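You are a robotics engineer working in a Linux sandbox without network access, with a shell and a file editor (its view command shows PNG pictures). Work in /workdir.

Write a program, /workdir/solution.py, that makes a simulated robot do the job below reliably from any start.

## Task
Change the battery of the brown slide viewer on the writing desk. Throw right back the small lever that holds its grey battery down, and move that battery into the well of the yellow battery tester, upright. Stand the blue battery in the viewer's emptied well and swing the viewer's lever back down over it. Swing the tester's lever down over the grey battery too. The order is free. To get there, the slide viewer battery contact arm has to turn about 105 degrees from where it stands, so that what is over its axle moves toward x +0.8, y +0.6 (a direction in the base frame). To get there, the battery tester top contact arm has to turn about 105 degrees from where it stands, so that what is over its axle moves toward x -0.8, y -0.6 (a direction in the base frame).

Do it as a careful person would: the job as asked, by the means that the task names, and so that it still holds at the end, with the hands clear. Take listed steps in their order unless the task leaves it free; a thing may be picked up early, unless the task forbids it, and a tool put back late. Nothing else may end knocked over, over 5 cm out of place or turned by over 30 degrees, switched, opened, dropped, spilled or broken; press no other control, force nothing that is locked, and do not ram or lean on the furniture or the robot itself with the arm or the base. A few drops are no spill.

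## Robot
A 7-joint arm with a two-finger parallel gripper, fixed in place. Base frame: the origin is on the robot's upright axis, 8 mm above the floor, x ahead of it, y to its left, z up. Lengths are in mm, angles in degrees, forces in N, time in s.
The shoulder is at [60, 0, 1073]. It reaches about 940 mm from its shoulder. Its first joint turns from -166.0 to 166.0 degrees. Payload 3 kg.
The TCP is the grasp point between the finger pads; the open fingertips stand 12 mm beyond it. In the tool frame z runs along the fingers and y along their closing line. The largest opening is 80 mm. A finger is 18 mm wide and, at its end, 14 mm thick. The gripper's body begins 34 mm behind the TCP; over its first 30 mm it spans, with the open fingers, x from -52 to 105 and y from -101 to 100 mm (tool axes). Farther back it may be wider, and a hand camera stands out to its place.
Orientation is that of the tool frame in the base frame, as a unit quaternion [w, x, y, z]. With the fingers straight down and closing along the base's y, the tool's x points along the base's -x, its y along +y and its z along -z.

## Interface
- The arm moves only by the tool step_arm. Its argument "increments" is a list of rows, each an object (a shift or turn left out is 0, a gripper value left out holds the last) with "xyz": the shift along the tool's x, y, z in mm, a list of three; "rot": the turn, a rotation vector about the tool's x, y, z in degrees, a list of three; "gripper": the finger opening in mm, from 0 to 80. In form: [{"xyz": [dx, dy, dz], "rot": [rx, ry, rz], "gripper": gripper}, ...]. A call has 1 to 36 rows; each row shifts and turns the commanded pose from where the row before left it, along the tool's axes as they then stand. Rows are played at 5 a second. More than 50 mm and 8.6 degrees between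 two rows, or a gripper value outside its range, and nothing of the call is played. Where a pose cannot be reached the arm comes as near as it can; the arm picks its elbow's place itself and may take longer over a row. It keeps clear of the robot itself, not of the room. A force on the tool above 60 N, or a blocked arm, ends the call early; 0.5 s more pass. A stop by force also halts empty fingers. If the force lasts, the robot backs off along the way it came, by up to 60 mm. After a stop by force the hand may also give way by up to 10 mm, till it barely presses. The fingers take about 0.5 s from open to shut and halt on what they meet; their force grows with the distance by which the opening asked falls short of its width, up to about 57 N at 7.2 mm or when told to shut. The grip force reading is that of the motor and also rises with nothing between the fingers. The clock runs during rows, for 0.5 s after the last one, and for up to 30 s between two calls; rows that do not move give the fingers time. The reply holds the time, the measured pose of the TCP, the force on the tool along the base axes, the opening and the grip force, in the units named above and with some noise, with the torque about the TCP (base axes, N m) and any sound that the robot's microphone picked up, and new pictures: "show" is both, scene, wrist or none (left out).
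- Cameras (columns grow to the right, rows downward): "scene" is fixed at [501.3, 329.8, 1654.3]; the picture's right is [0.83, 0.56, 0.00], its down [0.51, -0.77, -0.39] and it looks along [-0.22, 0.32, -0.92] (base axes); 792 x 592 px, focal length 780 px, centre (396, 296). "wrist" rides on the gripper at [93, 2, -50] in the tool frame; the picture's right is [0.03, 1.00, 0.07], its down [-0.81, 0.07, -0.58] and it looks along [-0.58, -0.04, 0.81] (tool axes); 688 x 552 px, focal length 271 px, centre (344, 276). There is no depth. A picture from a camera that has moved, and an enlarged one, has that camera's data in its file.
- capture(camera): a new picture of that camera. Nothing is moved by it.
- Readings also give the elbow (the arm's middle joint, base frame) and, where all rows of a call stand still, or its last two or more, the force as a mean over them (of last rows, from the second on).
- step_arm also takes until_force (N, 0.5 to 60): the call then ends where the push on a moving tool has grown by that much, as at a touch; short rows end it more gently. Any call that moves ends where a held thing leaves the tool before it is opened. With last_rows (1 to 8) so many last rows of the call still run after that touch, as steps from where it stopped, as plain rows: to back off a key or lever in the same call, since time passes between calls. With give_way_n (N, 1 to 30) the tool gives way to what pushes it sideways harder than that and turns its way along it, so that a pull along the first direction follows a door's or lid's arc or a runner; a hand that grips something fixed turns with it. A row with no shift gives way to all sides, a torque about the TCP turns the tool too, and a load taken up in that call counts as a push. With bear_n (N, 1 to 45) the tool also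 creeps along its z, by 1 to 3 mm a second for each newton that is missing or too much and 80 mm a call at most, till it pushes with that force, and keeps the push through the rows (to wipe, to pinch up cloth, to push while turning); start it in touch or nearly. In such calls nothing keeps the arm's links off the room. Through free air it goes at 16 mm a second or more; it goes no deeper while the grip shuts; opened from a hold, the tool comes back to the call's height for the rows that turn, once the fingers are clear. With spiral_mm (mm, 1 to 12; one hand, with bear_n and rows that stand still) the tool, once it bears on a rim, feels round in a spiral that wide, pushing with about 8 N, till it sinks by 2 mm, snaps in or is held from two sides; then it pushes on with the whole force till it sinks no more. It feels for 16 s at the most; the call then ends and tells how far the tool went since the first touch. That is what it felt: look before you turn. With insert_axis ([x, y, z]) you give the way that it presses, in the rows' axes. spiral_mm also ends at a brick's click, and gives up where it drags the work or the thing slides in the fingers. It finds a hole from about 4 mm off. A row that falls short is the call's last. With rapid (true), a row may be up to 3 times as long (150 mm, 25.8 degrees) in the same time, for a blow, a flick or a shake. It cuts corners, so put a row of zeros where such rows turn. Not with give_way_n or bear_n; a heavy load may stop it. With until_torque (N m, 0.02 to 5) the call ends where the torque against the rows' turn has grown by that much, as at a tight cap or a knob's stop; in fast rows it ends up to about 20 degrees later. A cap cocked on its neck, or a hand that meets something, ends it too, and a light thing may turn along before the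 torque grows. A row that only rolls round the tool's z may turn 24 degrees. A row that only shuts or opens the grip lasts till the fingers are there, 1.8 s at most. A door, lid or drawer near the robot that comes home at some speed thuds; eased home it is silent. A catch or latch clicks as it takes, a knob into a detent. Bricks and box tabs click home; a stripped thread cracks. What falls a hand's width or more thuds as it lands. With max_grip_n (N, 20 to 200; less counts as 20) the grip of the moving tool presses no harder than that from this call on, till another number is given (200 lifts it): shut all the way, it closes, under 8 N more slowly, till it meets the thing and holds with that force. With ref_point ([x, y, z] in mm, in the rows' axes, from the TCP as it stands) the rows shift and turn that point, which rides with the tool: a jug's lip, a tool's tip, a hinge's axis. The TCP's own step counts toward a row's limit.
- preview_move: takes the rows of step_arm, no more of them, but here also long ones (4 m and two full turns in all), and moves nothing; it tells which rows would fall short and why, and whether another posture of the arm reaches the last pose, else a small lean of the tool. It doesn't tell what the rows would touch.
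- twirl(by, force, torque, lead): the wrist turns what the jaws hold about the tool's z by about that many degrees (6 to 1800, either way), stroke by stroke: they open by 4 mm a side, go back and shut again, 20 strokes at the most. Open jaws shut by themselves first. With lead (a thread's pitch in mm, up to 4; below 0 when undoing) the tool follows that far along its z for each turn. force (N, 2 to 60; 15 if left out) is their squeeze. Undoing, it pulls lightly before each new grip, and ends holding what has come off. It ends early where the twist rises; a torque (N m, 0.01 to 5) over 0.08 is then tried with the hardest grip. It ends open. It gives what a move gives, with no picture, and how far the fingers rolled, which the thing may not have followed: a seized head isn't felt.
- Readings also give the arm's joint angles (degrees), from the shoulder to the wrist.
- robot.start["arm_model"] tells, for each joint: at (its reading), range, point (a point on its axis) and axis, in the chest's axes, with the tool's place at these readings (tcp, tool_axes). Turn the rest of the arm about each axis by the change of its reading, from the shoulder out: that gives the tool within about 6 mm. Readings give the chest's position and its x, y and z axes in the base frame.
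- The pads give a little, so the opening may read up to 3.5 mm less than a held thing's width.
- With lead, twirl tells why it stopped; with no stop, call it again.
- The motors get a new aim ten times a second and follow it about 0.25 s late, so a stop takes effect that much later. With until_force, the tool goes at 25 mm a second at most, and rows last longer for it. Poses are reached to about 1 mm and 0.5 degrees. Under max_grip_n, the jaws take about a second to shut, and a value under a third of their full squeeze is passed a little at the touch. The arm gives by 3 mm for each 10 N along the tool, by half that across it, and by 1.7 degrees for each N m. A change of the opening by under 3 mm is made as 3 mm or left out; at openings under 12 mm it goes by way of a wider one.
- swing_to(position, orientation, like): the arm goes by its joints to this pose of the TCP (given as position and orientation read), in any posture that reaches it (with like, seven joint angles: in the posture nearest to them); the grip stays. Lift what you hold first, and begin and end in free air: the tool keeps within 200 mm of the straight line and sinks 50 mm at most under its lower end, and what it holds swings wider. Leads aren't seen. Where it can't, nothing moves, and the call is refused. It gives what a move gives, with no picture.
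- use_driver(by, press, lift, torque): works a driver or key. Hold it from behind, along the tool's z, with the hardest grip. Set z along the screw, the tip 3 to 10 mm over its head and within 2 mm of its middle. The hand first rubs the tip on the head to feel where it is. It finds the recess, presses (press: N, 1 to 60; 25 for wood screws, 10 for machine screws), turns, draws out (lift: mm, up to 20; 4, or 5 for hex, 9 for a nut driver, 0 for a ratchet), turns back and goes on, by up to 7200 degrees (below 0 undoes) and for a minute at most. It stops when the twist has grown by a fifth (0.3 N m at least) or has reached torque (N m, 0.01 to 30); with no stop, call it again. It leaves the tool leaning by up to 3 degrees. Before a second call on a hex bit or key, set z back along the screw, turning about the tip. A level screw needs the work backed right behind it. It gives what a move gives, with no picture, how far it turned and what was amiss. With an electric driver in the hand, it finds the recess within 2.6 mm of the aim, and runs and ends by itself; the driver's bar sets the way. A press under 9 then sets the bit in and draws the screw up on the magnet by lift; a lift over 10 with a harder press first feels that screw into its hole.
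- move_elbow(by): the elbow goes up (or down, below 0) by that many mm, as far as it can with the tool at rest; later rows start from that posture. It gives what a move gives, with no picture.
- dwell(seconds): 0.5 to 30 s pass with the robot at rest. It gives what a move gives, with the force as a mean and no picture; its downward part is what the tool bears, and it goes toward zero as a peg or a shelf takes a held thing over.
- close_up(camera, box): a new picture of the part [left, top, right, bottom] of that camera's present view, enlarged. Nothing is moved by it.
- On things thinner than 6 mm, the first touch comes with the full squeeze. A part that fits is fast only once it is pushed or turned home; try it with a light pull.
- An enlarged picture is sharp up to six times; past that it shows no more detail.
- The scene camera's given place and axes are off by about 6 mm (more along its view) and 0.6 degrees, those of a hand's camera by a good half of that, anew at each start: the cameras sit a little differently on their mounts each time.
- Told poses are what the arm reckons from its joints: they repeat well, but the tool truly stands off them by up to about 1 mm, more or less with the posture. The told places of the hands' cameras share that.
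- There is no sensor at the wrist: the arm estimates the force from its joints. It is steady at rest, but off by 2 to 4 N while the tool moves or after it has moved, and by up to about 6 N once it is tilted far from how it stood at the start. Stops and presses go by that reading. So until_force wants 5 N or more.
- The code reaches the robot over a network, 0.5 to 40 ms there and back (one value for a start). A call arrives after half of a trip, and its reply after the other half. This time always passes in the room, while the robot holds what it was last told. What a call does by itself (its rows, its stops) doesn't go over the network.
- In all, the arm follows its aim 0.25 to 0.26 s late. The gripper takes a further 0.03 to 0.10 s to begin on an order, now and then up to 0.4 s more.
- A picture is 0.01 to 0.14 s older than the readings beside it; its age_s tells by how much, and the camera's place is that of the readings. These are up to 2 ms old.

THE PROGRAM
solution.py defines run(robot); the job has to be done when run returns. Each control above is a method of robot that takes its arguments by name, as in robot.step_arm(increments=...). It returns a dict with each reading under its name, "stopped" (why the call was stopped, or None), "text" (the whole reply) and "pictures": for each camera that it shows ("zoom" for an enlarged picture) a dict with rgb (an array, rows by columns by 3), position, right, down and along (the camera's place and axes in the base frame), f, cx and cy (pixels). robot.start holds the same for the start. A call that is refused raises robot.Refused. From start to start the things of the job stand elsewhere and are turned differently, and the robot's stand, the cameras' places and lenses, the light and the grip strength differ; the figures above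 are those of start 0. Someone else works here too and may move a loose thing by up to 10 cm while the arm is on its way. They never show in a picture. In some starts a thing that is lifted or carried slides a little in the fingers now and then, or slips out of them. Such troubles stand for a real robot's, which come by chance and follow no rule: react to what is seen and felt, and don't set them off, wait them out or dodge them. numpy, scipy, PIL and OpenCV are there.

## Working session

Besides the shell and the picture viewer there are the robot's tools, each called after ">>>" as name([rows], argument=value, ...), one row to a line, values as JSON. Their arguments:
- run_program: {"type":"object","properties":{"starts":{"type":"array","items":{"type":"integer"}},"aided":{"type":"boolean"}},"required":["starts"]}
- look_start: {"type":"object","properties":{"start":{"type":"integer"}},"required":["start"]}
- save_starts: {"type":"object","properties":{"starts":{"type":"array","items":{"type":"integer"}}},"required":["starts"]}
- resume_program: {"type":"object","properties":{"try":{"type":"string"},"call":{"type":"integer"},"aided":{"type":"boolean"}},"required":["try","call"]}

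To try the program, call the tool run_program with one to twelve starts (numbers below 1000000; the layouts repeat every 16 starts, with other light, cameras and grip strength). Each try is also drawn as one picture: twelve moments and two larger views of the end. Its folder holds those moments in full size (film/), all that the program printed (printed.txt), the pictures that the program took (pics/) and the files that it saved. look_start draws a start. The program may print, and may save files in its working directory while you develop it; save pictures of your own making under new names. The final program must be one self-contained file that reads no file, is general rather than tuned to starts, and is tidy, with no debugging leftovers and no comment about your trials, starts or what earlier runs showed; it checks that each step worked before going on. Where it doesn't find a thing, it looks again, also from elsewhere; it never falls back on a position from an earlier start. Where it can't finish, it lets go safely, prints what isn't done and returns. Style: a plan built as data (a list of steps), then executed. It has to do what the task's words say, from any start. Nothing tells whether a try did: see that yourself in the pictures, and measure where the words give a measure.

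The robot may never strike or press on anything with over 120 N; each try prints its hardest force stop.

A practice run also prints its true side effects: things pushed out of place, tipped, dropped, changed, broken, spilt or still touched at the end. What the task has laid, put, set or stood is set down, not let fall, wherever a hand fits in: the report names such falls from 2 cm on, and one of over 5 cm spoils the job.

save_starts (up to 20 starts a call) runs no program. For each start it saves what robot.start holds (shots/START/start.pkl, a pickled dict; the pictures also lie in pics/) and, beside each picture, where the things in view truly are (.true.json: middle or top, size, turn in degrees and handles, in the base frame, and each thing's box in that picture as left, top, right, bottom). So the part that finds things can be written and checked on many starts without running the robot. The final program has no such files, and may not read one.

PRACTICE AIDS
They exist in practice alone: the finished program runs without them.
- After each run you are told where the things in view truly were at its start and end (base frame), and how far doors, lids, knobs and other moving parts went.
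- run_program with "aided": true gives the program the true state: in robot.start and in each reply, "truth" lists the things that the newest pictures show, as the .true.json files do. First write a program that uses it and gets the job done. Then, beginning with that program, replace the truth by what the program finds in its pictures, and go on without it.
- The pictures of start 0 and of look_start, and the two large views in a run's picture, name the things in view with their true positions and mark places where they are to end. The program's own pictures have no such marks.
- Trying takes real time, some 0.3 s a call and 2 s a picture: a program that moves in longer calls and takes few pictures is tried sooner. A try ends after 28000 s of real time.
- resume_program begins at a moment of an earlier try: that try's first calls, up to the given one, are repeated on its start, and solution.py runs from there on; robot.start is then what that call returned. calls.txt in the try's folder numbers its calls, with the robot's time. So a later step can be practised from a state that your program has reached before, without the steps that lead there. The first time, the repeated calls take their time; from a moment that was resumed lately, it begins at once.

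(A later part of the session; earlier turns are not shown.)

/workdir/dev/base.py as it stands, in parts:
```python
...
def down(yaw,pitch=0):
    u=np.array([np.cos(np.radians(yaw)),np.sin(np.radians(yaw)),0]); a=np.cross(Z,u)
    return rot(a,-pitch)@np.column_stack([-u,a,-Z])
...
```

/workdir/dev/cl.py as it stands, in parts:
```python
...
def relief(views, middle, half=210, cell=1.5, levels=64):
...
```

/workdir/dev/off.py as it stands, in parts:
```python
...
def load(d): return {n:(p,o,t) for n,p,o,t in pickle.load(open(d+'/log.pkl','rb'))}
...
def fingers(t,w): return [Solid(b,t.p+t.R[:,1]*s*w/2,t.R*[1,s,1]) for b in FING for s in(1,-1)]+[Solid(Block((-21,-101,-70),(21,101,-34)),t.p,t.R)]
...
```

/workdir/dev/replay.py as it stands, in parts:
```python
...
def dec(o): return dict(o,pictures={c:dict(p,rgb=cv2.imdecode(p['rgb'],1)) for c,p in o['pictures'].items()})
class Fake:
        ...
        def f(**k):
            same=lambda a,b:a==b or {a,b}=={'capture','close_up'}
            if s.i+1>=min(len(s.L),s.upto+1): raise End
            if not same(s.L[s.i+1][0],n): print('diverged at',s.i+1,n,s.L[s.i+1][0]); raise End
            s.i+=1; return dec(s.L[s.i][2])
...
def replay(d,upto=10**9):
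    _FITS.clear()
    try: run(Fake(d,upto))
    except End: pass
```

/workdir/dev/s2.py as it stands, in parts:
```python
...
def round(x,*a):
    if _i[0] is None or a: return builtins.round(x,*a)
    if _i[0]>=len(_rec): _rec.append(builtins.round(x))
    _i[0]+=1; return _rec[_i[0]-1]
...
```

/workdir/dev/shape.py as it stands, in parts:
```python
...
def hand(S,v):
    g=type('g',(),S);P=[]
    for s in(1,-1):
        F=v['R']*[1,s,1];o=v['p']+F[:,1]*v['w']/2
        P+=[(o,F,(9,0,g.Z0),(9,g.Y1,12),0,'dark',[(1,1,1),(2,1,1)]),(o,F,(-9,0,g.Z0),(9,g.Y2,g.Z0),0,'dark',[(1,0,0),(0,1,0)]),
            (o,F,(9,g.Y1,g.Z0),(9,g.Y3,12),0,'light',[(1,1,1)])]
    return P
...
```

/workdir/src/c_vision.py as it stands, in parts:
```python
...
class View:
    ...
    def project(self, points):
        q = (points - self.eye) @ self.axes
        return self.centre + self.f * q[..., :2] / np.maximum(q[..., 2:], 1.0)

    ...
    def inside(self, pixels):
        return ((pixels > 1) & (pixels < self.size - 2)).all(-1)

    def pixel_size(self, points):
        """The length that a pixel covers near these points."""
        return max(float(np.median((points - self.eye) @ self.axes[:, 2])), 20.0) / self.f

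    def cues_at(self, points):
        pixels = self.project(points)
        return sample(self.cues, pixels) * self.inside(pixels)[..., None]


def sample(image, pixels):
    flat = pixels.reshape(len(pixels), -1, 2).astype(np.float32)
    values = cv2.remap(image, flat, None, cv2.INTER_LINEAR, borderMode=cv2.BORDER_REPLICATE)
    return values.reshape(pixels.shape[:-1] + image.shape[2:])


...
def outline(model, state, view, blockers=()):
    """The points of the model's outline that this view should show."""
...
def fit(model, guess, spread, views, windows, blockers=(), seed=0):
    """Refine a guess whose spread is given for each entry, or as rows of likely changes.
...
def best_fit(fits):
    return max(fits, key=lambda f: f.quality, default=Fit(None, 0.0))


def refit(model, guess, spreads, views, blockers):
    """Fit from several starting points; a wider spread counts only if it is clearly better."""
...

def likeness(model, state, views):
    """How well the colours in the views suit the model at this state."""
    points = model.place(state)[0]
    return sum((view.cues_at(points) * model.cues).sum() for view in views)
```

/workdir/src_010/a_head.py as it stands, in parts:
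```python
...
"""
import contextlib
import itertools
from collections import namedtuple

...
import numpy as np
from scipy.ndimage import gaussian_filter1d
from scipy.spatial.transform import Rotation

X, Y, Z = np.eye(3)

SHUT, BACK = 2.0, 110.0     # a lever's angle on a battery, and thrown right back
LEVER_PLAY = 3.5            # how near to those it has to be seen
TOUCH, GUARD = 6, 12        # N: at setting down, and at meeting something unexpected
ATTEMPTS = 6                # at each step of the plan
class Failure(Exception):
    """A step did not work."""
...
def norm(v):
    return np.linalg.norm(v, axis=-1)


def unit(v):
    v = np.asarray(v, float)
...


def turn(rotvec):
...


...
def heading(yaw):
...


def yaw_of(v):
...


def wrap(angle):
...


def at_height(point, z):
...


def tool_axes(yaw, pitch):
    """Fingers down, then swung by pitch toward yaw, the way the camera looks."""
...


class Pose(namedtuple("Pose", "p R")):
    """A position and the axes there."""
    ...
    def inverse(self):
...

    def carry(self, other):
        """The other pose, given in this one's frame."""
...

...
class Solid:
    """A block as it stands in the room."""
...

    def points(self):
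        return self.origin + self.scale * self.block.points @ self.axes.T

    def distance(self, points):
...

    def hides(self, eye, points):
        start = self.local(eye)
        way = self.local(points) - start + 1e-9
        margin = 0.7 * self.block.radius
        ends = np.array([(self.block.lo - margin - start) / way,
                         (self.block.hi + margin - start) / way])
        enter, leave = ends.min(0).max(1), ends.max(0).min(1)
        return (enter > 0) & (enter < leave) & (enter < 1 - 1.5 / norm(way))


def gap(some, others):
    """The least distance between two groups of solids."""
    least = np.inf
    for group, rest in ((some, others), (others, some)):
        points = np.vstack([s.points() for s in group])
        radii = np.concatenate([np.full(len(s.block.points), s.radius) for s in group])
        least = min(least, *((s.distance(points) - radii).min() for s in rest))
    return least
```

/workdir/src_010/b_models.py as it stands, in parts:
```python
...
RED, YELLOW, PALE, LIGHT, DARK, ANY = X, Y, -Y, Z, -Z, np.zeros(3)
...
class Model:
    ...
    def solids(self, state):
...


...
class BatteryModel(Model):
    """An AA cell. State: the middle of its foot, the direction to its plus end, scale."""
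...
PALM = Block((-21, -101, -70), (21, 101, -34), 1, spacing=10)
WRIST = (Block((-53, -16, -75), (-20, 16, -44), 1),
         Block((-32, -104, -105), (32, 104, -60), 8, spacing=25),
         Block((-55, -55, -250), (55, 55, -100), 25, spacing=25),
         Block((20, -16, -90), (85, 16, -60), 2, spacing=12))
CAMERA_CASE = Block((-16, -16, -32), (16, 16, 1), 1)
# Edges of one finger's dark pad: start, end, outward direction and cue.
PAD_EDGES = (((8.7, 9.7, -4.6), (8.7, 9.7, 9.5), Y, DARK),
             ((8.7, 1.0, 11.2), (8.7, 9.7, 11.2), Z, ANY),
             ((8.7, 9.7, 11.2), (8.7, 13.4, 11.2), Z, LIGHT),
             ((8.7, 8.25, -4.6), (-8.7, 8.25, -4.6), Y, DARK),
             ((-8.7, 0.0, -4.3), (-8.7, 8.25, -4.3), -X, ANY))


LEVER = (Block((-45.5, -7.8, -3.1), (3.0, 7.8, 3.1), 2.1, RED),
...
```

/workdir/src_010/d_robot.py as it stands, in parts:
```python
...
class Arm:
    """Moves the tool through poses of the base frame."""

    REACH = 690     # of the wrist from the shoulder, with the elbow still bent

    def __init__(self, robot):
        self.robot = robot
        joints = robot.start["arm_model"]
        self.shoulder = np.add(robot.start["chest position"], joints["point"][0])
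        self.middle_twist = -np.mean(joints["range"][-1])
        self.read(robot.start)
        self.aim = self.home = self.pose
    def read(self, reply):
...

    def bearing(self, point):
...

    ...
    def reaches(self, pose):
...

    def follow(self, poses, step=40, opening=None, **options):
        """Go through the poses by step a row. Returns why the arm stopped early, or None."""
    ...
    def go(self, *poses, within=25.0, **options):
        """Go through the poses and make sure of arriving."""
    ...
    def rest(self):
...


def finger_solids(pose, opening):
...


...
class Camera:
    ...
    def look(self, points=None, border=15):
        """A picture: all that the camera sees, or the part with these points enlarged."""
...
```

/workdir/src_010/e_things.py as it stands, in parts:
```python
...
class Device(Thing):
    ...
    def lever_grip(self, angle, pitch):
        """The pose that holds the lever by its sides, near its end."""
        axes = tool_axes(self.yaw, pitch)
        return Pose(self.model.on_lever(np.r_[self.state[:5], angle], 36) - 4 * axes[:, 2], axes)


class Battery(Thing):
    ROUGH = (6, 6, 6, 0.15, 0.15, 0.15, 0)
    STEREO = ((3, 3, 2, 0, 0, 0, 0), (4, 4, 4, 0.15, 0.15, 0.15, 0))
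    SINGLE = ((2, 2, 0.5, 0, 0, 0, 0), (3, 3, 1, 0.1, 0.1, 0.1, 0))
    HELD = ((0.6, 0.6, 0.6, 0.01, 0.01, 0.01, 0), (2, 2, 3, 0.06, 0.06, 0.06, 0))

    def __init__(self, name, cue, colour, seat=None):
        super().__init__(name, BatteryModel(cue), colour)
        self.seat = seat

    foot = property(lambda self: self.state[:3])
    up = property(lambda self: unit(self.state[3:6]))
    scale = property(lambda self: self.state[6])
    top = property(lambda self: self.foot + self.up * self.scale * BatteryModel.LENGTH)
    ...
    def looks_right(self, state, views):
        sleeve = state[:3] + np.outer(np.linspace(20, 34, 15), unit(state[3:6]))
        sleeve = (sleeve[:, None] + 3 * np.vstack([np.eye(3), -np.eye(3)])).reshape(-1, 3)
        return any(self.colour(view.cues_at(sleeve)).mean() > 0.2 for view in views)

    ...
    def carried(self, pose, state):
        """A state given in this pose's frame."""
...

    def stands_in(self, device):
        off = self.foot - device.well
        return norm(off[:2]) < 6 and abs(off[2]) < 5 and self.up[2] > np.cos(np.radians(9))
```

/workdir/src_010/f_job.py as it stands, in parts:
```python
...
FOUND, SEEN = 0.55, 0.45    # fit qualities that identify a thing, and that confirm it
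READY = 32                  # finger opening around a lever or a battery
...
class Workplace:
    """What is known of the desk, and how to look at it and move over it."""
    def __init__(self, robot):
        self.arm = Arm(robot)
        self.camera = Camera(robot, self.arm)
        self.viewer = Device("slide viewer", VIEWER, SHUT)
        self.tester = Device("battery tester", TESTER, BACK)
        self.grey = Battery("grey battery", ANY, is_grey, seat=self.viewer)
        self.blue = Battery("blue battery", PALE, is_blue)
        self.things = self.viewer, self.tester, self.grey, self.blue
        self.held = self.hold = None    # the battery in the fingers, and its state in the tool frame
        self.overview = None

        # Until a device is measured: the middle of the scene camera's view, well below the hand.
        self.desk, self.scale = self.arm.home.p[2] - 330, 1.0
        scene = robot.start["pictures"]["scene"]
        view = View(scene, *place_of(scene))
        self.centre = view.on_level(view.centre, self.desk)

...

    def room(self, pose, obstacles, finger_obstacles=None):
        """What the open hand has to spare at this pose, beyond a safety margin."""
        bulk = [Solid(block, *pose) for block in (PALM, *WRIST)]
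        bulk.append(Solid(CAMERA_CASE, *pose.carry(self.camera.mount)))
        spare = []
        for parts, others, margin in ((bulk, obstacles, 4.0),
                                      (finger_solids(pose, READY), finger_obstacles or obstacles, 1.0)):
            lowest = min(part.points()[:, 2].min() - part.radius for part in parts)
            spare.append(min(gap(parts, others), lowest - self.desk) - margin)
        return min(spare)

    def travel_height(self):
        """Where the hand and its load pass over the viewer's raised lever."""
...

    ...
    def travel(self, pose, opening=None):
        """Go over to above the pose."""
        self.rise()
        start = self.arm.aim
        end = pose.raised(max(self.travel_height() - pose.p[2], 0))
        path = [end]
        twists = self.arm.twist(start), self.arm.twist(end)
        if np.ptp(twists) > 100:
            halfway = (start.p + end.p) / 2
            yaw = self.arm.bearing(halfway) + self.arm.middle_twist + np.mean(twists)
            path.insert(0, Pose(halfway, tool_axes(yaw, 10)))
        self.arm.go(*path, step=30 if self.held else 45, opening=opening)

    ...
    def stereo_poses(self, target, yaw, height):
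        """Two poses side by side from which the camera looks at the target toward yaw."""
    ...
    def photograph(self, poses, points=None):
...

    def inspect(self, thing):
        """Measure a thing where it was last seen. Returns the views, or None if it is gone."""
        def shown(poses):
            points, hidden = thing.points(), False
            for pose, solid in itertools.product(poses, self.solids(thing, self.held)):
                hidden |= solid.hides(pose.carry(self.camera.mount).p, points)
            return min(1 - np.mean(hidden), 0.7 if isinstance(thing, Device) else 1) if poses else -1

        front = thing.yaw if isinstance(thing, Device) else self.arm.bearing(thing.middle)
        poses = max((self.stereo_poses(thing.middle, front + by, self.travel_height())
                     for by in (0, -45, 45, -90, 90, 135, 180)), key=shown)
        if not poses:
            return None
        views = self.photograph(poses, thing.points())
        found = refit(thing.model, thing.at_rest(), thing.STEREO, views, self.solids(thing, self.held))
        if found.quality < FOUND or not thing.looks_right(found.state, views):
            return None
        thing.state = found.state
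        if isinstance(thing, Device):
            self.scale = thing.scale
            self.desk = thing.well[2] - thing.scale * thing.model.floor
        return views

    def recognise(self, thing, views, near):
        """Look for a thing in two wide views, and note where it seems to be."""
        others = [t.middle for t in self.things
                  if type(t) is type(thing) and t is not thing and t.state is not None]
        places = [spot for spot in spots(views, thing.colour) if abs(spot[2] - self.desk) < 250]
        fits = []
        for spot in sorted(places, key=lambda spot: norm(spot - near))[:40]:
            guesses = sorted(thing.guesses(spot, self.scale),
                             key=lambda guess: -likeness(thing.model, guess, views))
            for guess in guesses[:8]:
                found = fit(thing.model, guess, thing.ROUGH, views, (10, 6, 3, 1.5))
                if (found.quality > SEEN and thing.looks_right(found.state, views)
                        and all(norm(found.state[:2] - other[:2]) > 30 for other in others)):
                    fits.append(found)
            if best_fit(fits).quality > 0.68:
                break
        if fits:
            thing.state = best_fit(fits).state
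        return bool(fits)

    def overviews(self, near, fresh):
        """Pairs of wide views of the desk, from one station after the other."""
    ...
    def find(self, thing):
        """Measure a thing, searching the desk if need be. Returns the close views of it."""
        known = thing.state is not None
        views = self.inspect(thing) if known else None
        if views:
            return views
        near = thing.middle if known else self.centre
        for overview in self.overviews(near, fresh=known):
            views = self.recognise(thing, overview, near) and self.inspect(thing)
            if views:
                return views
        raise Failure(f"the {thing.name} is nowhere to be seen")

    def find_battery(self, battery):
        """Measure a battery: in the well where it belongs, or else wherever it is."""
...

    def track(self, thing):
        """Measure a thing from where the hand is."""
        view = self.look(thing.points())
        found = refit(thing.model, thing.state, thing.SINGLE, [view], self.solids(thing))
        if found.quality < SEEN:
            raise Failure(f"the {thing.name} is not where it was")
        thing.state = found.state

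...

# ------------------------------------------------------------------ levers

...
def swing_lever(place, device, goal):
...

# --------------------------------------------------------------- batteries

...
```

```bash
cd /workdir && cp sol_011.py solution.py && mv sol_011.py dev/ && python - <<'E'
def sub(p,a,b):
    s=open(p).read(); assert s.count(a)==1,(p,a); open(p,'w').write(s.replace(a,b))
sub('src/b_models.py','''PAD_EDGES = (((8.7, 9.7, -4.6), (8.7, 9.7, 9.5), Y, DARK),
             ((8.7, 1.0, 11.2), (8.7, 9.7, 11.2), Z, ANY),
             ((8.7, 9.7, 11.2), (8.7, 13.4, 11.2), Z, LIGHT),
             ((8.7, 8.25, -4.6), (-8.7, 8.25, -4.6), Y, DARK),
             ((-8.7, 0.0, -4.3), (-8.7, 8.25, -4.3), -X, ANY))

''','''PAD_EDGES = (((8.7, 9.7, -5.6), (8.7, 9.7, 8.5), Y, DARK),
             ((8.7, 1.0, 10.2), (8.7, 9.7, 10.2), Z, ANY),
             ((8.7, 9.7, 10.2), (8.7, 13.4, 10.2), Z, LIGHT),
             ((8.7, 8.25, -5.6), (-8.7, 8.25, -5.6), Y, DARK),
             ((-8.7, 0.0, -5.3), (-8.7, 8.25, -5.3), -X, ANY))
''')
sub('src/d_robot.py','REACH = 690 ','REACH = 702 ')
sub('src/c_vision.py','''def likeness(''','''def relief(views, middle, half=220, cell=1.5, levels=64):
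    """The surface around this point of the desk, from two views side by side.

    Returns a grid of points, and which of them could be measured.
    """
    first, second = views
    base = second.eye - first.eye
    along, across = unit(at_height(base, 0)), unit(np.cross(Z, base))
    wide = half + levels * cell
    grid = (middle + np.arange(-wide, wide, cell)[:, None] * along
            + np.arange(-half, half, cell)[:, None, None] * across)
    matcher = cv2.StereoSGBM_create(-levels, 2 * levels, 5, P1=400, P2=2400, disp12MaxDiff=1,
                                    uniquenessRatio=10, speckleWindowSize=40, speckleRange=2,
                                    mode=cv2.STEREO_SGBM_MODE_HH)
    shift = matcher.compute(*(sample(view.rgb, view.project(grid)) for view in views)) / 16 * cell
    points = grid + (first.eye - grid) * (shift / np.maximum(shift + norm(base), 1))[..., None]
    seen = first.shows(grid) & second.shows(grid)
    return points, (shift > -levels * cell) & (distance_transform_edt(seen) > 5)


def likeness(''')
sub('src/c_vision.py','''    def pixel_size(''','''    def shows(self, points):
        hidden = [solid.hides(self.eye, points) for solid in self.blockers]
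        return self.inside(self.project(points)) & ~np.any(hidden, 0)

    def pixel_size(''')
sub('src/a_head.py','ends.min(0).max(1), ends.max(0).min(1)','ends.min(0).max(-1), ends.max(0).min(-1)')
sub('src/a_head.py','import gaussian_filter1d','import distance_transform_edt, gaussian_filter1d')
sub('src/e_things.py',', 36) - 4 * axes',', 36) - 3 * axes')
sub('src/e_things.py','''    HELD = ((0.6, 0.6, 0.6, 0.01, 0.01, 0.01, 0), (2, 2, 3, 0.06, 0.06, 0.06, 0))
''','')
sub('src/e_things.py','''    def stands_in(''','''    def play(self, side, looseness):
        """The likely changes of state between fingers that close along side."""
        across, still = np.cross(side, self.up), np.zeros(4)
        return np.array([np.r_[3 * Z, still], np.r_[0.5 * side, still],
                         np.r_[0.5 * looseness * np.cross(side, Z), still],
                         0.01 * np.r_[-40 * side, side, 0],
                         0.01 * looseness * np.r_[-40 * across, across, 0]])

    def stands_in(''')
s=open('src/f_job.py').read()
i=s.index('# ------------------------------------------------------------------ levers'); j=s.index('# --------------------------------------------------------------- batteries')
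open('src/f_place.py','w').write(s[:i]); open('src/g_levers.py','w').write(s[i:j])
import os; os.remove('src/f_job.py')
p='src/f_place.py'
sub(p,'''        self.overview = None

''','''        self.overview = None
        self.clutter = np.zeros((0, 3))     # points on whatever else stands about

''')
a=s[s.index('    def room('):s.index('        path = [end]')]
sub(p,a,'''    def hand(self, pose):
        """The solids of the hand without its fingers."""
        return [*(Solid(block, *pose) for block in (PALM, *WRIST)),
                Solid(CAMERA_CASE, *pose.carry(self.camera.mount))]

    def room(self, pose, obstacles, finger_obstacles=None):
        """What the open hand has to spare at this pose, beyond a safety margin."""
        spare = []
        for parts, others, margin in ((self.hand(pose), obstacles, 3.5),
                                      (finger_solids(pose, READY), finger_obstacles or obstacles, 0.5)):
            lowest = min(part.points[:, 2].min() - part.radius for part in parts)
            spare.append(min(gap(parts, others), lowest - self.desk) - margin)
        return min(spare)

    def crowded(self, pose):
        """Whether the hand meets clutter on its way down to this pose."""
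        return any((part.distance(self.clutter - by * Z) < 5).sum() > 10
                   for part in self.hand(pose) + finger_solids(pose, READY) for by in (0, 30))

    def aloft(self, pose):
        """The pose, raised until the hand and its load pass over the viewer's open lever."""
        lowest = min(pose.p[2] - (62 if self.held else 12), pose.carry(self.camera.mount).p[2] - 20)
        return pose.raised(max(self.desk + 180 * self.scale + 13 - lowest, 0))

    def rise(self):
        above = self.aloft(self.arm.aim)
        if above.p[2] > self.arm.aim.p[2] + 5:
            self.arm.go(above, step=25)

    def travel(self, pose, opening=None):
        """Go over to above the pose."""
        self.rise()
        start, end = self.arm.aim, self.aloft(pose)
''')
sub(p,'''        poses = max((self.stereo_poses(thing.middle, front + by, self.travel_height())
''','''        height = self.aloft(Pose(thing.middle, tool_axes(front, 0))).p[2]
        poses = max((self.stereo_poses(thing.middle, front + by, height)
''')
sub(p,'''            self.scale = thing.scale
''','''            self.centre, self.scale = thing.middle, thing.scale
''')
sub(p,'''"""Look for a thing in two wide views, and note where it seems to be."""''','''"""The state in which two wide views seem to show the thing, or None."""''')
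sub(p,'''        if fits:
            thing.state = best_fit(fits).state
        return bool(fits)
''','''        return best_fit(fits).state
''')
a=s[s.index('        known = thing.state is not None'):s.index('        raise Failure(f"the {thing.name} is nowhere')]
sub(p,a,'''        last, known = thing.state, thing.state is not None
        views = known and self.inspect(thing)
        if views:
            return views
        near = thing.middle if known else self.centre
        near = at_height(near, min(near[2], self.desk + 50))
        try:
            for overview in self.overviews(near, fresh=known):
                state = self.recognise(thing, overview, near)
                if state is not None:
                    thing.state = state
                    views = self.inspect(thing)
                    if views:
                        last = thing.state
                        return views
                    thing.state = last
        finally:
            thing.state = last
''')
a=s[s.index('    def track(self'):i]
sub(p,a,'''    def chart(self, near):
        """Note the clutter around this point. Returns places where the desk is bare."""
        middle = at_height(near, self.desk)
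        poses = self.stereo_poses(middle, self.arm.bearing(middle), self.desk + 280)
        if not poses:
            return np.zeros((0, 3))
        views = self.photograph(poses)
        points, measured = relief(views, middle)
        height = points[..., 2] - self.desk
        raised = points[measured & (height > 12)]
        self.clutter = raised[np.all([s.distance(raised) > 15 for s in self.solids()], 0)]
        flat, tint = measured & (abs(height) < 8), views[0].cues_at(points)[..., :2]
        if flat.any():
            flat &= norm(tint - np.median(tint[flat], 0)) < 0.08
        bare = distance_transform_edt(cv2.medianBlur(flat.astype(np.uint8), 7)) > 24
        return points[::8, ::8][bare[::8, ::8]]

    def track(self, thing):
        """Measure a thing from where the hand is, unless it is hidden from there."""
        view, others = self.look(thing.points()), self.solids(thing)
        if len(outline(thing.model, thing.state, view, others).index) < 20:
            return
        found = refit(thing.model, thing.state, thing.SINGLE, [view], others)
        if found.quality < SEEN:
            raise Failure(f"the {thing.name} is not where it was")
        thing.state = found.state

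    def track_hold(self):
        """Measure how the battery sits in the fingers: it may have slid down, or swung."""
        battery = self.held
        battery.state = battery.carried(self.arm.pose, self.hold)
        view = self.look(np.vstack([battery.middle + 35 * STAR, battery.foot - 20 * Z + 8 * STAR]))
        tool, others = self.arm.pose, self.solids(battery)
        if self.arm.opening < 7:
            raise Failure(f"the {battery.name} has left the fingers")

        def search(swings, slides, looseness, windows):
            moves = (Pose(tool.p - slide * Z, tool.R @ turn(Y * swing))
                     for swing, slide in itertools.product(swings, slides))
            play = battery.play(tool.R[:, 1], looseness)
            return best_fit(fit(battery.model, battery.carried(move, self.hold), play,
                                [view], windows, others) for move in moves)

        found = search([0], range(-6, 18, 2), 1, (2, 1, 0.6))
        if found.quality < 0.6:
            swung = search(range(-48, 49, 8), (0, 7), 6, (7, 4, 2, 1, 0.6))
            found = swung if swung.quality > found.quality + 0.15 else found
        if found.quality < SEEN:
            raise Failure(f"the {battery.name} can't be made out in the fingers")
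        battery.state = found.state
        self.hold = battery.carried(tool.inverse(), battery.state)


''')
sub('src/a_head.py','X, Y, Z = np.eye(3)\n','X, Y, Z = np.eye(3)\nSTAR = np.array([X, Y, Z, -X, -Y, -Z])\n')
sub('src/e_things.py','3 * np.vstack([np.eye(3), -np.eye(3)]))','3 * STAR)')
sub('src/a_head.py','''    def points(self):
        return self.origin''','''    @functools.cached_property
    def points(self):
        return self.origin''')
sub('src/a_head.py','import contextlib\n','import contextlib\nimport functools\n')
sub('src/a_head.py','s.points() for s in group','s.points for s in group')
E
cat > src/h_batteries.py <<'E'
# --------------------------------------------------------------- batteries

def placing_pose(hold, foot, yaw, up=-Z):
    """The pose that puts a held battery's foot on this point.

    Its plus end points along up, in the axes of a hand with the fingers straight down.
    """
    axes = tool_axes(yaw, 0) @ Rotation.align_vectors([up], [unit(hold[3:6])])[0].as_matrix()
    return Pose(foot - axes @ hold[:3], axes)


def room_from_above(place, pose, battery):
    if not (place.arm.reaches(pose) and place.arm.reaches(pose.raised(120))):
        return -np.inf
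    obstacles, room = place.solids(battery), np.inf
    for by in (0, 25, 60):
        if room > -1:
            room = min(room, place.room(pose.raised(by), obstacles))
    return room


def plan_seating(place, battery, hold, device):
    """The merit of standing a battery so held in the well, and the hand's best heading for it."""
    options = [(-100, None)]
    for by in (0, 15, -15, 30, -30, 45, -45, 60, -60):
        pose = placing_pose(hold, device.well, device.yaw + by)
        room = room_from_above(place, pose, battery)
        if room > -1:
            options.append((min(room, 5) - abs(by) / 20 - 20 * place.crowded(pose), device.yaw + by))
    return max(options, key=lambda option: option[0])


def grips(battery):
    """Groups of poses for taking the battery; all of one group hold it alike."""
    def grip(side, lean, depth):
        axes = np.column_stack([np.cross(battery.up, side), side, -battery.up])
        return Pose(battery.top - depth * battery.up, axes @ turn(-lean * Y))

    if battery.up[2] > 0.8:
        sides = [unit(np.cross(battery.up, heading(yaw))) for yaw in range(0, 360, 6)]
        for lean, depth in itertools.product((*range(18, 43, 4), *range(10, -31, -10)), (7, 4)):
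            yield [grip(side, lean, depth) for side in sides]
    else:
        side = unit(np.cross(Z, battery.up))
        for sign, lean in itertools.product((1, -1), (45, 50, 55, 75, 90, 105, 120)):
            yield [grip(sign * side, sign * lean, 10 if lean < 60 else 25).raised(9.5)]


def plan_grip(place, battery, device):
    """The best pose for taking the battery, if possible one that also suits the well."""
    front = battery.seat.yaw if battery.seat else place.arm.bearing(battery.foot)
    best, choice = -np.inf, None
    for poses in grips(battery):
        hold = battery.carried(poses[0].inverse(), battery.state)
        worth = plan_seating(place, battery, hold, device)[0] - norm(hold[:3]) / 3
        for pose in poses:
            merit = worth - abs(wrap(yaw_of(pose.R[:, 1]) - 90 - front)) / 60
            room = room_from_above(place, pose, battery) if merit > best else 0
            if room > 0:
                merit += min(room - 10, 0) / 2 - 200 * place.crowded(pose)
                if merit > best:
                    best, choice = merit, pose
    if choice is None:
        raise Failure(f"the hand can't get at the {battery.name}")
    return choice


def lower(place, height):
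    """Lower the held battery until its foot rests at this height. False if it stops above."""
    arm, battery = place.arm, place.held
    left = np.inf
    for _ in range(4):
        before, left = left, battery.carried(arm.pose, place.hold)[2] - height
        if left < 2 or before - left < 2:
            break
        arm.follow([arm.pose.raised(-left - 2)], step=3, until_force=TOUCH)
    place.track_hold()
    return battery.foot[2] - height < 4


def release(place):
    place.arm.grip(READY - 4)
    place.held = None
    place.arm.go(place.arm.aim.raised(30), step=10)


def take(place, battery, pose):
    arm = place.arm
    offset = pose.p - battery.top
    place.travel(pose, opening=READY)
    for height, options in ((35, {"step": 25}), (0, {"step": 5, "until_force": GUARD})):
        place.track(battery)
        arm.go(Pose(battery.top + offset, pose.R).raised(height), within=1.5, **options)
    place.track(battery)
    ground, hold = battery.foot[2], battery.carried(arm.pose.inverse(), battery.state)
    hold[[1, 4]] = 0
    arm.grip(0)
    if not 9 < arm.opening / battery.scale < 17:
        raise Failure(f"the fingers missed the {battery.name}")
    place.held, place.hold = battery, hold
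    arm.go(arm.aim.raised(25), step=8)
    place.track_hold()
    if (hold[:3] - place.hold[:3]) @ hold[3:6] > 7 and lower(place, ground):
        release(place)
        raise Failure(f"the {battery.name} slid in the fingers")
    battery.seat = None


def set_aside(place):
    """Stand the held battery on the bare desk, or lay it with its plus end toward the robot."""
    arm, battery = place.arm, place.held
    origin = at_height(battery.middle, place.desk)
    bare = place.chart(origin)
    obstacles = np.vstack([place.clutter[::10], *(s.points for s in place.solids(battery))])
    place.track_hold()

    def drawback(spot):
        return norm(spot - origin) / 4 - min(norm((obstacles - spot)[:, :2]).min(), 120)

    for spot, (up, by) in itertools.product(sorted(bare, key=drawback)[:200],
                                            ((-Z, 0), (-Z, 90), (-X, 150), (X, -30))):
        yaw, foot = arm.bearing(spot) + by, at_height(spot, place.desk)
        if up[0]:
            foot += battery.scale * (BatteryModel.RADIUS * Z + 25 * up[0] * heading(yaw))
        pose = placing_pose(place.hold, foot, yaw, up)
        if room_from_above(place, pose, battery) > -1 and not place.crowded(pose):
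            place.travel(pose)
            arm.go(pose.raised(25), step=20, within=1.5)
            place.track_hold()
            if not lower(place, foot[2]):
                break
            release(place)
            battery.seat = None
            return
    raise Failure(f"there is no place to put the {battery.name} down")


def seat(place, device):
    arm, battery = place.arm, place.held

    def seated(nudge=0):
        yaw = plan_seating(place, battery, place.hold, device)[1]
        if yaw is None:
            set_aside(place)
            raise Failure(f"the {battery.name} needs another grip")
        return placing_pose(place.hold, device.well + nudge * heading(device.yaw), yaw)

    place.travel(seated())
    battery.seat = device
    place.track(device)
    arm.go(seated().raised(55), step=20)
    for nudge in (0, 2, -2):
        place.track(device)
        place.track_hold()
        arm.go(seated(nudge).raised(26), step=5, within=0.9, until_force=GUARD)
        if lower(place, device.well[2]) and battery.stands_in(device):
            release(place)
            return
        arm.go(seated().raised(55), step=10)
    raise Failure(f"the {battery.name} won't go into the {device.name}")


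E
cat > src/i_plan.py <<'E'
# -------------------------------------------------------------------- plan

def calibrate(place):
    try:
        place.camera.calibrate()
    except Failure:
        here = place.arm.aim    # the next look gets another background
        place.travel(Pose(here.p + at_height(place.centre - here.p, 0) / 4, turn(25 * Z) @ here.R))
        raise


def survey(place, *devices):
    for device in devices:
        place.find(device)


def throw_back(place, device):
    swing_lever(place, device, BACK)


def swing_down(place, device):
    swing_lever(place, device, SHUT)


def move_battery(place, battery, device):
    place.find(device)
    if not place.held:
        place.find_battery(battery)
        if battery.stands_in(device):
            return
        if device.angle < BACK - 10:
            throw_back(place, device)
        if not battery.seat:
            place.chart(battery.middle)
        take(place, battery, plan_grip(place, battery, device))
    seat(place, device)
    place.find_battery(battery)
    if not battery.stands_in(device):
        raise Failure(f"the {battery.name} doesn't stand in the {device.name}")


def check(place, battery, device):
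    place.find_battery(battery)
    if not battery.stands_in(device):
        move_battery(place, battery, device)
    if device.angle > SHUT + LEVER_PLAY:
        swing_down(place, device)


Step = namedtuple("Step", "text action things")

PLAN = [
    Step("measure where the hand camera sits", calibrate, ()),
    Step("find the tester and the viewer", survey, ("tester", "viewer")),
    Step("throw the viewer's lever back", throw_back, ("viewer",)),
    Step("move the grey battery into the tester", move_battery, ("grey", "tester")),
    Step("stand the blue battery in the viewer", move_battery, ("blue", "viewer")),
    Step("swing the viewer's lever down", swing_down, ("viewer",)),
    Step("swing the tester's lever down", swing_down, ("tester",)),
    Step("check the tester", check, ("grey", "tester")),
    Step("check the viewer", check, ("blue", "viewer")),
]


def back_off(place):
    """Let go of anything but a battery that is still in the fingers, and rise."""
    place.arm.rest()
    if place.arm.opening < 7:
        place.held = None
    if not place.held:
        place.arm.grip(READY)
    place.rise()


def touch_down(place):
    """Put the held battery on whatever is below it."""
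    arm = place.arm
    arm.follow([Pose(at_height(arm.aim.p, place.desk + 15), arm.aim.R)], step=5, until_force=TOUCH)
    release(place)


def perform(place, step, troubles):
    for _ in range(ATTEMPTS):
        try:
            step.action(place, *(getattr(place, name) for name in step.things))
            return True
        except troubles as trouble:
            print(f"Trying to {step.text}: {trouble}")
            with contextlib.suppress(*troubles):
                back_off(place)
    return False


def run(robot):
    troubles = Failure, robot.Refused
    place = Workplace(robot)
    steps = list(PLAN)
    while steps and perform(place, steps[0], troubles):
        steps.pop(0)
    for let_go in (set_aside, touch_down):
        if place.held:
            with contextlib.suppress(*troubles):
                let_go(place)
    with contextlib.suppress(*troubles):
        place.travel(place.arm.home)
    print("Not done: " + "; ".join(step.text for step in steps) if steps else "Done.")
E
cat > dev/pl.py <<'E'
exec(open('dev/replay.py').read())
log=pickle.load(open('runs/010_start1/rec.pkl','rb'))
class R0:
    start=dec(log[0][2])
    def capture(s,**k): return dec(log[1][2])
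place=Workplace(R0()); del log
rng=np.random.default_rng(int(sys.argv[2])); U=rng.uniform
for n in range(int(sys.argv[3])):
    k=U(.92,1.08); place.scale=k; place.desk=758*k
    bear=U(52,66); w=np.array([60,0,place.desk+74.8*k])+U(680,780)*heading(bear); yaw=bear+U(-27,-5)
    place.viewer.state=np.r_[w,yaw,k,110]; A=turn(Z*yaw)
    place.tester.state=np.r_[w+k*A@(U(-70,15),U(-165,-128),-46.9),yaw+U(-25,15),k,110]
    place.grey.state=np.r_[place.tester.well,Z,k]
    if sys.argv[1]=='up':
        o=np.array([U(-150,-25),U(120,160),-74.8]); place.blue.state=np.r_[w+k*A@o,Z,k]; d=0
    else:
        o=np.array([U(-200,-25),U(135,230),-74.8+7.05]); d=U(-180,180); u=heading(yaw+d); place.blue.state=np.r_[w+k*A@o-25*k*u,u,k]
    t=_tm.time(); print('k %.2f r %.0f'%(k,norm(w[:2]-(60,0))),o[:2].round(),round(d),end='')
    try:
        with contextlib.redirect_stdout(io.StringIO()) as f: P=plan_grip(place,place.blue,place.viewer)
        h=place.blue.carried(P.inverse(),place.blue.state); m,y=plan_seating(place,place.blue,h,place.viewer)
        print(' dyaw %.0f'%wrap(yaw_of(P.R[:,1])-90-yaw),f.getvalue().strip()[11:],'seat %.1f'%m,y and round(y-yaw),'%.1fs'%(_tm.time()-t))
    except Failure as e: print(' FAIL')
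E
(python dev/pl.py up 1 30 > /tmp/a1 & python dev/pl.py ly 1 24 > /tmp/a2; wait; cat /tmp/a1 /tmp/a2)
```

```text
k 1.00 r 694 [-99. 142.] 0 dyaw -89 0 pitch 22 hold [17.4  0.  43. ] room 4.0 seat 5.0 0 1.0s
k 0.92 r 734 [-133.  136.] 0 dyaw -13  pitch 18 hold [13.1  0.  40.4] room 4.8 seat 5.0 0 1.0s
k 0.95 r 755 [-59. 142.] 0 dyaw -65 0 pitch 22 hold [16.5  0.  40.7] room 0.0 seat 4.4 0 1.1s
k 0.96 r 777 [-73. 157.] 0 dyaw -57 8 pitch 22 hold [16.7  0.  41.3] room 9.9 seat 4.6 0 0.8s
k 0.93 r 726 [-117.  154.] 0 dyaw -34 pitch 18 hold [13.2  0.  40.5] room 11.1 seat 5.0 0 0.7s
k 1.00 r 755 [-126.  152.] 0 dyaw -23  pitch 22 hold [17.4  0.  43. ] room 14.9 seat 5.0 0 0.7s
k 0.95 r 766 [-149.  146.] 0 dyaw -3  pitch 18 hold [13.5  0.  41.7] room 13.9 seat 4.5 0 0.6s
k 1.04 r 708 [-131.  139.] 0 dyaw -17  pitch 22 hold [18.   0.  44.6] room 9.1 seat 5.0 0 0.9s
k 1.06 r 739 [-39. 146.] 0 FAIL
k 0.96 r 701 [-103.  133.] 0 dyaw -84 0 pitch 34 hold [23.1  0.  34.2] room 8.1 seat -2.0 30 1.9s
k 1.03 r 720 [-71. 135.] 0 dyaw -70 2 pitch 34 hold [25.1  0.  37.2] room 6.9 seat -1.5 30 1.5s
k 1.04 r 723 [-82. 128.] 0 dyaw -89 6 pitch 38 hold [27.8  0.  35.5] room 8.3 seat -1.4 30 1.7s
k 1.08 r 706 [-134.  135.] 0 dyaw -12  pitch 22 hold [18.8  0.  46.6] room 7.9 seat 3.9 0 1.0s
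k 0.99 r 726 [-94. 135.] 0 dyaw -77 0 pitch 34 hold [23.9  0.  35.4] room 8.1 seat -1.9 30 1.7s
k 0.94 r 708 [-53. 152.] 0 dyaw -77 2 pitch 22 hold [16.2  0.  40. ] room 9.3 seat 4.3 0 0.9s
k 1.04 r 772 [-123.  125.] 0 dyaw -67 8 pitch 38 hold [27.9  0.  35.8] room 8.7 seat -1.3 30 1.7s
k 1.00 r 710 [-100.  132.] 0 dyaw -77 4 pitch 38 hold [26.7  0.  34.2] room 7.8 seat -1.7 30 1.8s
k 1.06 r 753 [-101.  159.] 0 dyaw -37  pitch 22 hold [18.4  0.  45.5] room 10.7 seat 4.5 0 0.8s
k 1.02 r 732 [-26. 150.] 0 FAIL
k 0.98 r 718 [-29. 131.] 0 dyaw -78 6 pitch 30 hold [22.6  0.  39.1] room 3.4 seat -1.6 30 1.5s
k 1.04 r 701 [-117.  154.] 0 dyaw -27  pitch 22 hold [18.1  0.  44.8] room 11.8 seat 5.0 0 0.8s
k 1.02 r 743 [-104.  139.] 0 dyaw -38 pitch 22 hold [17.7  0.  43.7] room 0.8 seat 5.0 0 0.9s
k 0.94 r 736 [-58. 144.] 0 dyaw -79 2 pitch 22 hold [16.2  0.  40.1] room 3.8 seat 4.3 0 0.9s
k 0.97 r 705 [-84. 144.] 0 dyaw -56 8 pitch 22 hold [16.7  0.  41.3] room 3.5 seat 4.6 0 0.9s
k 0.93 r 747 [-86. 126.] 0 dyaw -82 2 pitch 34 hold [22.1  0.  32.8] room 1.1 seat -2.1 30 1.7s
k 1.03 r 693 [-94. 158.] 0 dyaw -48 8 pitch 22 hold [18.   0.  44.6] room 15.6 seat 5.0 0 1.0s
k 1.07 r 747 [-105.  124.] 0 dyaw -85 0 pitch 38 hold [28.9  0.  37. ] room 4.4 seat -1.5 30 1.7s
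k 1.02 r 706 [-74. 121.] 0 dyaw 91 34 pitch -30 hold [-22.1   0.   38.2] room 1.8 seat -100.0 None 2.6s
k 0.99 r 696 [-98. 139.] 0 dyaw -67 4 pitch 34 hold [23.9  0.  35.4] room 9.9 seat -1.8 30 1.8s
k 1.06 r 682 [-56. 134.] 0 dyaw -84 6 pitch 38 hold [28.6  0.  36.6] room 10.9 seat -1.5 30 1.7s
k 1.00 r 694 [-128.  187.] -170 dyaw -170 11 pitch -45 hold [21.8 -0.  35.3] room 1.1 seat -100.0 None 0.2s
k 1.04 r 713 [-129.  154.] -86 FAIL
k 1.04 r 729 [-152.  150.] 169 dyaw 169 40 pitch -35 hold [29.2 -0.  32.1] room 1.2 seat -1.6 30 0.2s
k 1.00 r 742 [-107.  179.] -158 FAIL
k 1.02 r 739 [-68. 149.] 115 dyaw -65 2 pitch 15 hold [-23.1  -0.   16. ] room 0.2 seat -100.0 None 0.2s
k 1.03 r 699 [-49. 218.] -10 dyaw -10  pitch -0 hold [26.8  0.   9.5] room 4.3 seat -100.0 None 0.2s
k 0.96 r 745 [-88. 211.] 167 dyaw 167 52 pitch -45 hold [20.5 -0.  33.9] room 0.8 seat -100.0 None 0.2s
k 0.94 r 769 [-39. 214.] 139 FAIL
k 1.03 r 757 [-171.  171.] -66 dyaw -66 3 pitch -0 hold [26.6  0.   9.5] room 4.2 seat -100.0 None 0.2s
k 1.03 r 720 [-89. 171.] 81 FAIL
k 1.02 r 767 [-166.  230.] -92 dyaw 88 27 pitch 0 hold [-26.5   0.    9.5] room 4.2 seat -100.0 None 0.2s
k 0.96 r 706 [-126.  198.] -16 dyaw -16  pitch 15 hold [25.   0.   3.1] room 1.8 seat -100.0 None 0.2s
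k 1.01 r 753 [-164.  162.] -67 dyaw -67 2 pitch -0 hold [26.  -0.   9.5] room 4.1 seat -100.0 None 0.2s
k 0.97 r 777 [-39. 201.] 0 FAIL
k 0.93 r 701 [-65. 185.] -126 FAIL
k 1.07 r 710 [-131.  157.] 123 dyaw 123 88 pitch -40 hold [27.6  0.  35.6] room 1.5 seat -0.6 30 0.2s
k 0.98 r 743 [-35. 154.] 176 FAIL
k 1.04 r 744 [-114.  227.] -77 dyaw 103 19 pitch 0 hold [-27.4   0.    9.5] room 4.3 seat -100.0 None 0.2s
k 1.04 r 701 [-154.  216.] 38 dyaw 38  pitch -35 hold [29.2 -0.  32. ] room 1.2 seat -1.6 30 0.2s
k 1.05 r 716 [-117.  147.] -100 FAIL
k 1.01 r 759 [-150.  209.] -90 dyaw 90 26 pitch 0 hold [-25.8   0.    9.5] room 4.1 seat -100.0 None 0.2s
k 0.93 r 734 [-167.  199.] 25 FAIL
k 0.95 r 695 [-177.  139.] -117 FAIL
k 0.95 r 725 [-52. 224.] -172 dyaw 8  pitch 0 hold [-22.8   0.    9.5] room 3.7 seat -100.0 None 0.2s
```

```bash
cd /workdir && cat > dev/pl2.py <<'E'
exec(open('dev/pl.py').read().split('rng=')[0])
for k in (.92,1.0,1.07):
    place.scale=k; place.desk=758*k
    bear=60; w=np.array([60,0,place.desk+74.8*k])+720*heading(bear); yaw=bear-15
    place.viewer.state=np.r_[w,yaw,k,110]; A=turn(Z*yaw)
    place.tester.state=np.r_[w+k*A@(-30,-145,-46.9),yaw,k,110]
    place.grey.state=np.r_[place.tester.well,Z,k]
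    u=heading(yaw+170); place.blue.state=np.r_[w+k*A@(-100,260,-74.8+7.05)-25*k*u,u,k]
    for (P,) in list(grips(place.blue))[:7]:
        h=place.blue.carried(P.inverse(),place.blue.state)
        print(k,h[:3].round(),'%.1f'%room_from_above(place,P,place.blue),*[np.array([room_from_above(place,placing_pose(h,d.well,d.yaw+by),b) for by in (15,30,45,60,75,90,-30,-45,-60,-75)]) for d,b in ((place.viewer,place.blue),(place.tester,place.grey))])
E
python dev/pl2.py
```

```text
0.92 [19.  0. 32.] 0.5 [-15.2  -4.4  -7.8 -10.5 -11.2 -13.9 -34.8 -33.6 -18.8 -11.2] [  5.    5.4   1.9  -2.4  -3.5  -5.8 -18.9 -10.  -20.4 -29.4]
0.92 [22.  0. 31.] 0.4 [-16.1  -4.   -7.3  -9.9 -10.9 -10.5 -37.3 -36.1 -21.5 -10.9] [  5.3   5.2   1.8  -2.5  -4.2  -5.8 -22.6 -16.8 -17.2 -25.7]
0.92 [24.  0. 29.] 0.4 [-17.4  -3.7  -6.6  -9.2 -10.5 -10.3 -40.4 -39.2 -23.4 -12.1] [ -2.4  -2.4  -2.4  -2.5  -4.5  -5.8 -24.4 -23.7 -20.4 -23.3]
0.92 [18.  0. 15.] 1.5 [-28.  -28.  -25.7 -23.7 -27.2 -36.1 -48.3 -51.  -37.9 -28. ] [-54.7 -54.7 -54.7 -54.7 -54.7 -54.7 -54.7 -54.7 -66.8 -58.4]
0.92 [21.  0. 10.] 3.5 [-42.3 -36.1 -35.4 -32.4 -36.5 -34.6 -50.7 -46.4 -46.4  -inf] [-75.1 -75.1 -75.1 -75.1 -75.1 -75.1 -75.1 -75.1 -75.1 -75.1]
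0.92 [23.  0.  4.] -inf [-47.8 -44.4 -44.4 -44.4 -48.4 -44.4 -56.9 -53.9 -54.3  -inf] [-87.6 -87.6 -87.6 -87.6 -87.6  -inf -87.6 -87.6 -87.6 -87.6]
0.92 [23.  0. -2.] -inf [-76.9 -76.9 -76.9 -76.9 -76.9  -inf -76.9 -76.9  -inf  -inf] [-120. -120. -120. -120. -120.  -inf -120. -120. -120.  -inf]
1.0 [22.  0. 35.] 1.1 [-17.2  -1.8  -5.3  -8.   -8.8  -8.1 -41.6 -42.4 -25.8 -13.8] [  7.2   6.5   2.   -1.8  -4.2  -7.7 -11.8  -6.6 -10.8 -20.4]
1.0 [25.  0. 33.] 1.0 [-18.2  -1.4  -4.8  -7.4  -8.4  -8.  -46.2 -45.8 -29.1 -16.1] [  7.5   6.4   1.9  -1.9  -4.5  -7.7 -16.  -13.9 -10.9 -16.8]
1.0 [28.  0. 31.] 1.0 [-19.4  -1.1  -4.1  -6.7  -8.   -7.8 -50.3 -49.1 -31.7 -18.3] [  3.    2.5   1.9  -1.6  -4.3  -7.7 -21.3 -21.5 -21.9 -23. ]
1.0 [22.  0. 16.] 2.1 [-26.8 -26.8 -25.3 -24.5 -27.8 -45.8 -51.3 -54.6 -40.5 -26.8] [-48.4 -48.4 -48.4 -48.4 -48.4 -48.4 -48.4 -48.4 -67.8 -59.1]
1.0 [25.  0. 10.] 4.0 [-45.2 -41.4 -34.2 -32.5 -36.6 -46.8 -52.9 -50.7 -45.2 -45.2] [-68.9 -68.9 -68.9 -68.9 -68.9 -68.9 -68.9 -68.9 -68.9 -68.9]
1.0 [27.  0.  3.] 2.1 [-54.9 -48.6 -42.6 -39.8 -55.5 -51.4 -56.9 -61.7 -54.2  -inf] [-81.3 -81.3 -81.3 -81.3 -81.3 -81.3 -81.3 -81.3 -81.3 -81.3]
1.0 [27.  0. -4.] -inf [-66.9 -66.9 -66.9 -66.9 -66.9 -66.9 -66.9 -66.9 -66.9  -inf] [-113.8 -113.8 -113.8 -113.8 -113.8 -113.8 -113.8 -113.8 -113.8 -113.8]
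1.07 [24.  0. 38.] 1.5 [-18.9   0.5  -3.2  -5.8  -6.6  -7.7 -41.1 -41.4 -32.4 -19.9] [  7.9   6.9   2.5  -2.   -4.5  -7.7  -4.9  -3.6  -2.4 -12. ]
1.07 [27.  0. 35.] 1.4 [-19.9   0.7  -2.5  -5.2  -6.2  -7.7 -49.1 -49.7 -35.7 -22.3] [  1.6   1.1   2.4  -2.   -4.5  -7.7  -9.4 -11.4  -8.6 -11.3]
1.07 [30.  0. 33.] 1.5 [-21.1   0.3  -1.9  -4.5  -5.8  -7.7 -56.7 -57.4 -39.  -23.2] [ -3.3  -3.8   2.4  -2.   -4.5  -7.7 -15.3 -19.4 -19.1 -22.5]
1.07 [25.  0. 17.] 2.6 [-27.7 -25.7 -25.7 -23.4 -25.5 -46.2 -56.9 -55.1 -41.6 -26.8] [-43.  -43.  -43.  -43.  -43.  -43.  -43.  -43.  -68.6 -62.3]
1.07 [29.  0. 10.] 4.5 [-44.1 -44.1 -39.  -33.1 -33.7 -57.5 -56.8 -58.6 -44.1 -44.1] [-63.4 -63.4 -63.4 -63.4 -63.4 -63.4 -63.4 -63.4 -63.4 -63.4]
1.07 [30.  0.  2.] -inf [-60.9 -50.3 -42.  -40.8 -56.9 -51.2 -65.6 -63.6 -60.9 -58.5] [-75.8 -75.8 -75.8 -75.8 -75.8 -75.8 -75.8 -75.8 -75.8 -75.8]
1.07 [30.  0. -6.] -inf [-62.5 -58.1 -61.7 -59.3 -58.3 -58.1 -59.2 -61.5 -59.9  -inf] [-108.3 -108.3 -108.3 -108.3 -108.3 -108.3 -108.3 -108.3 -108.3 -108.3]
```

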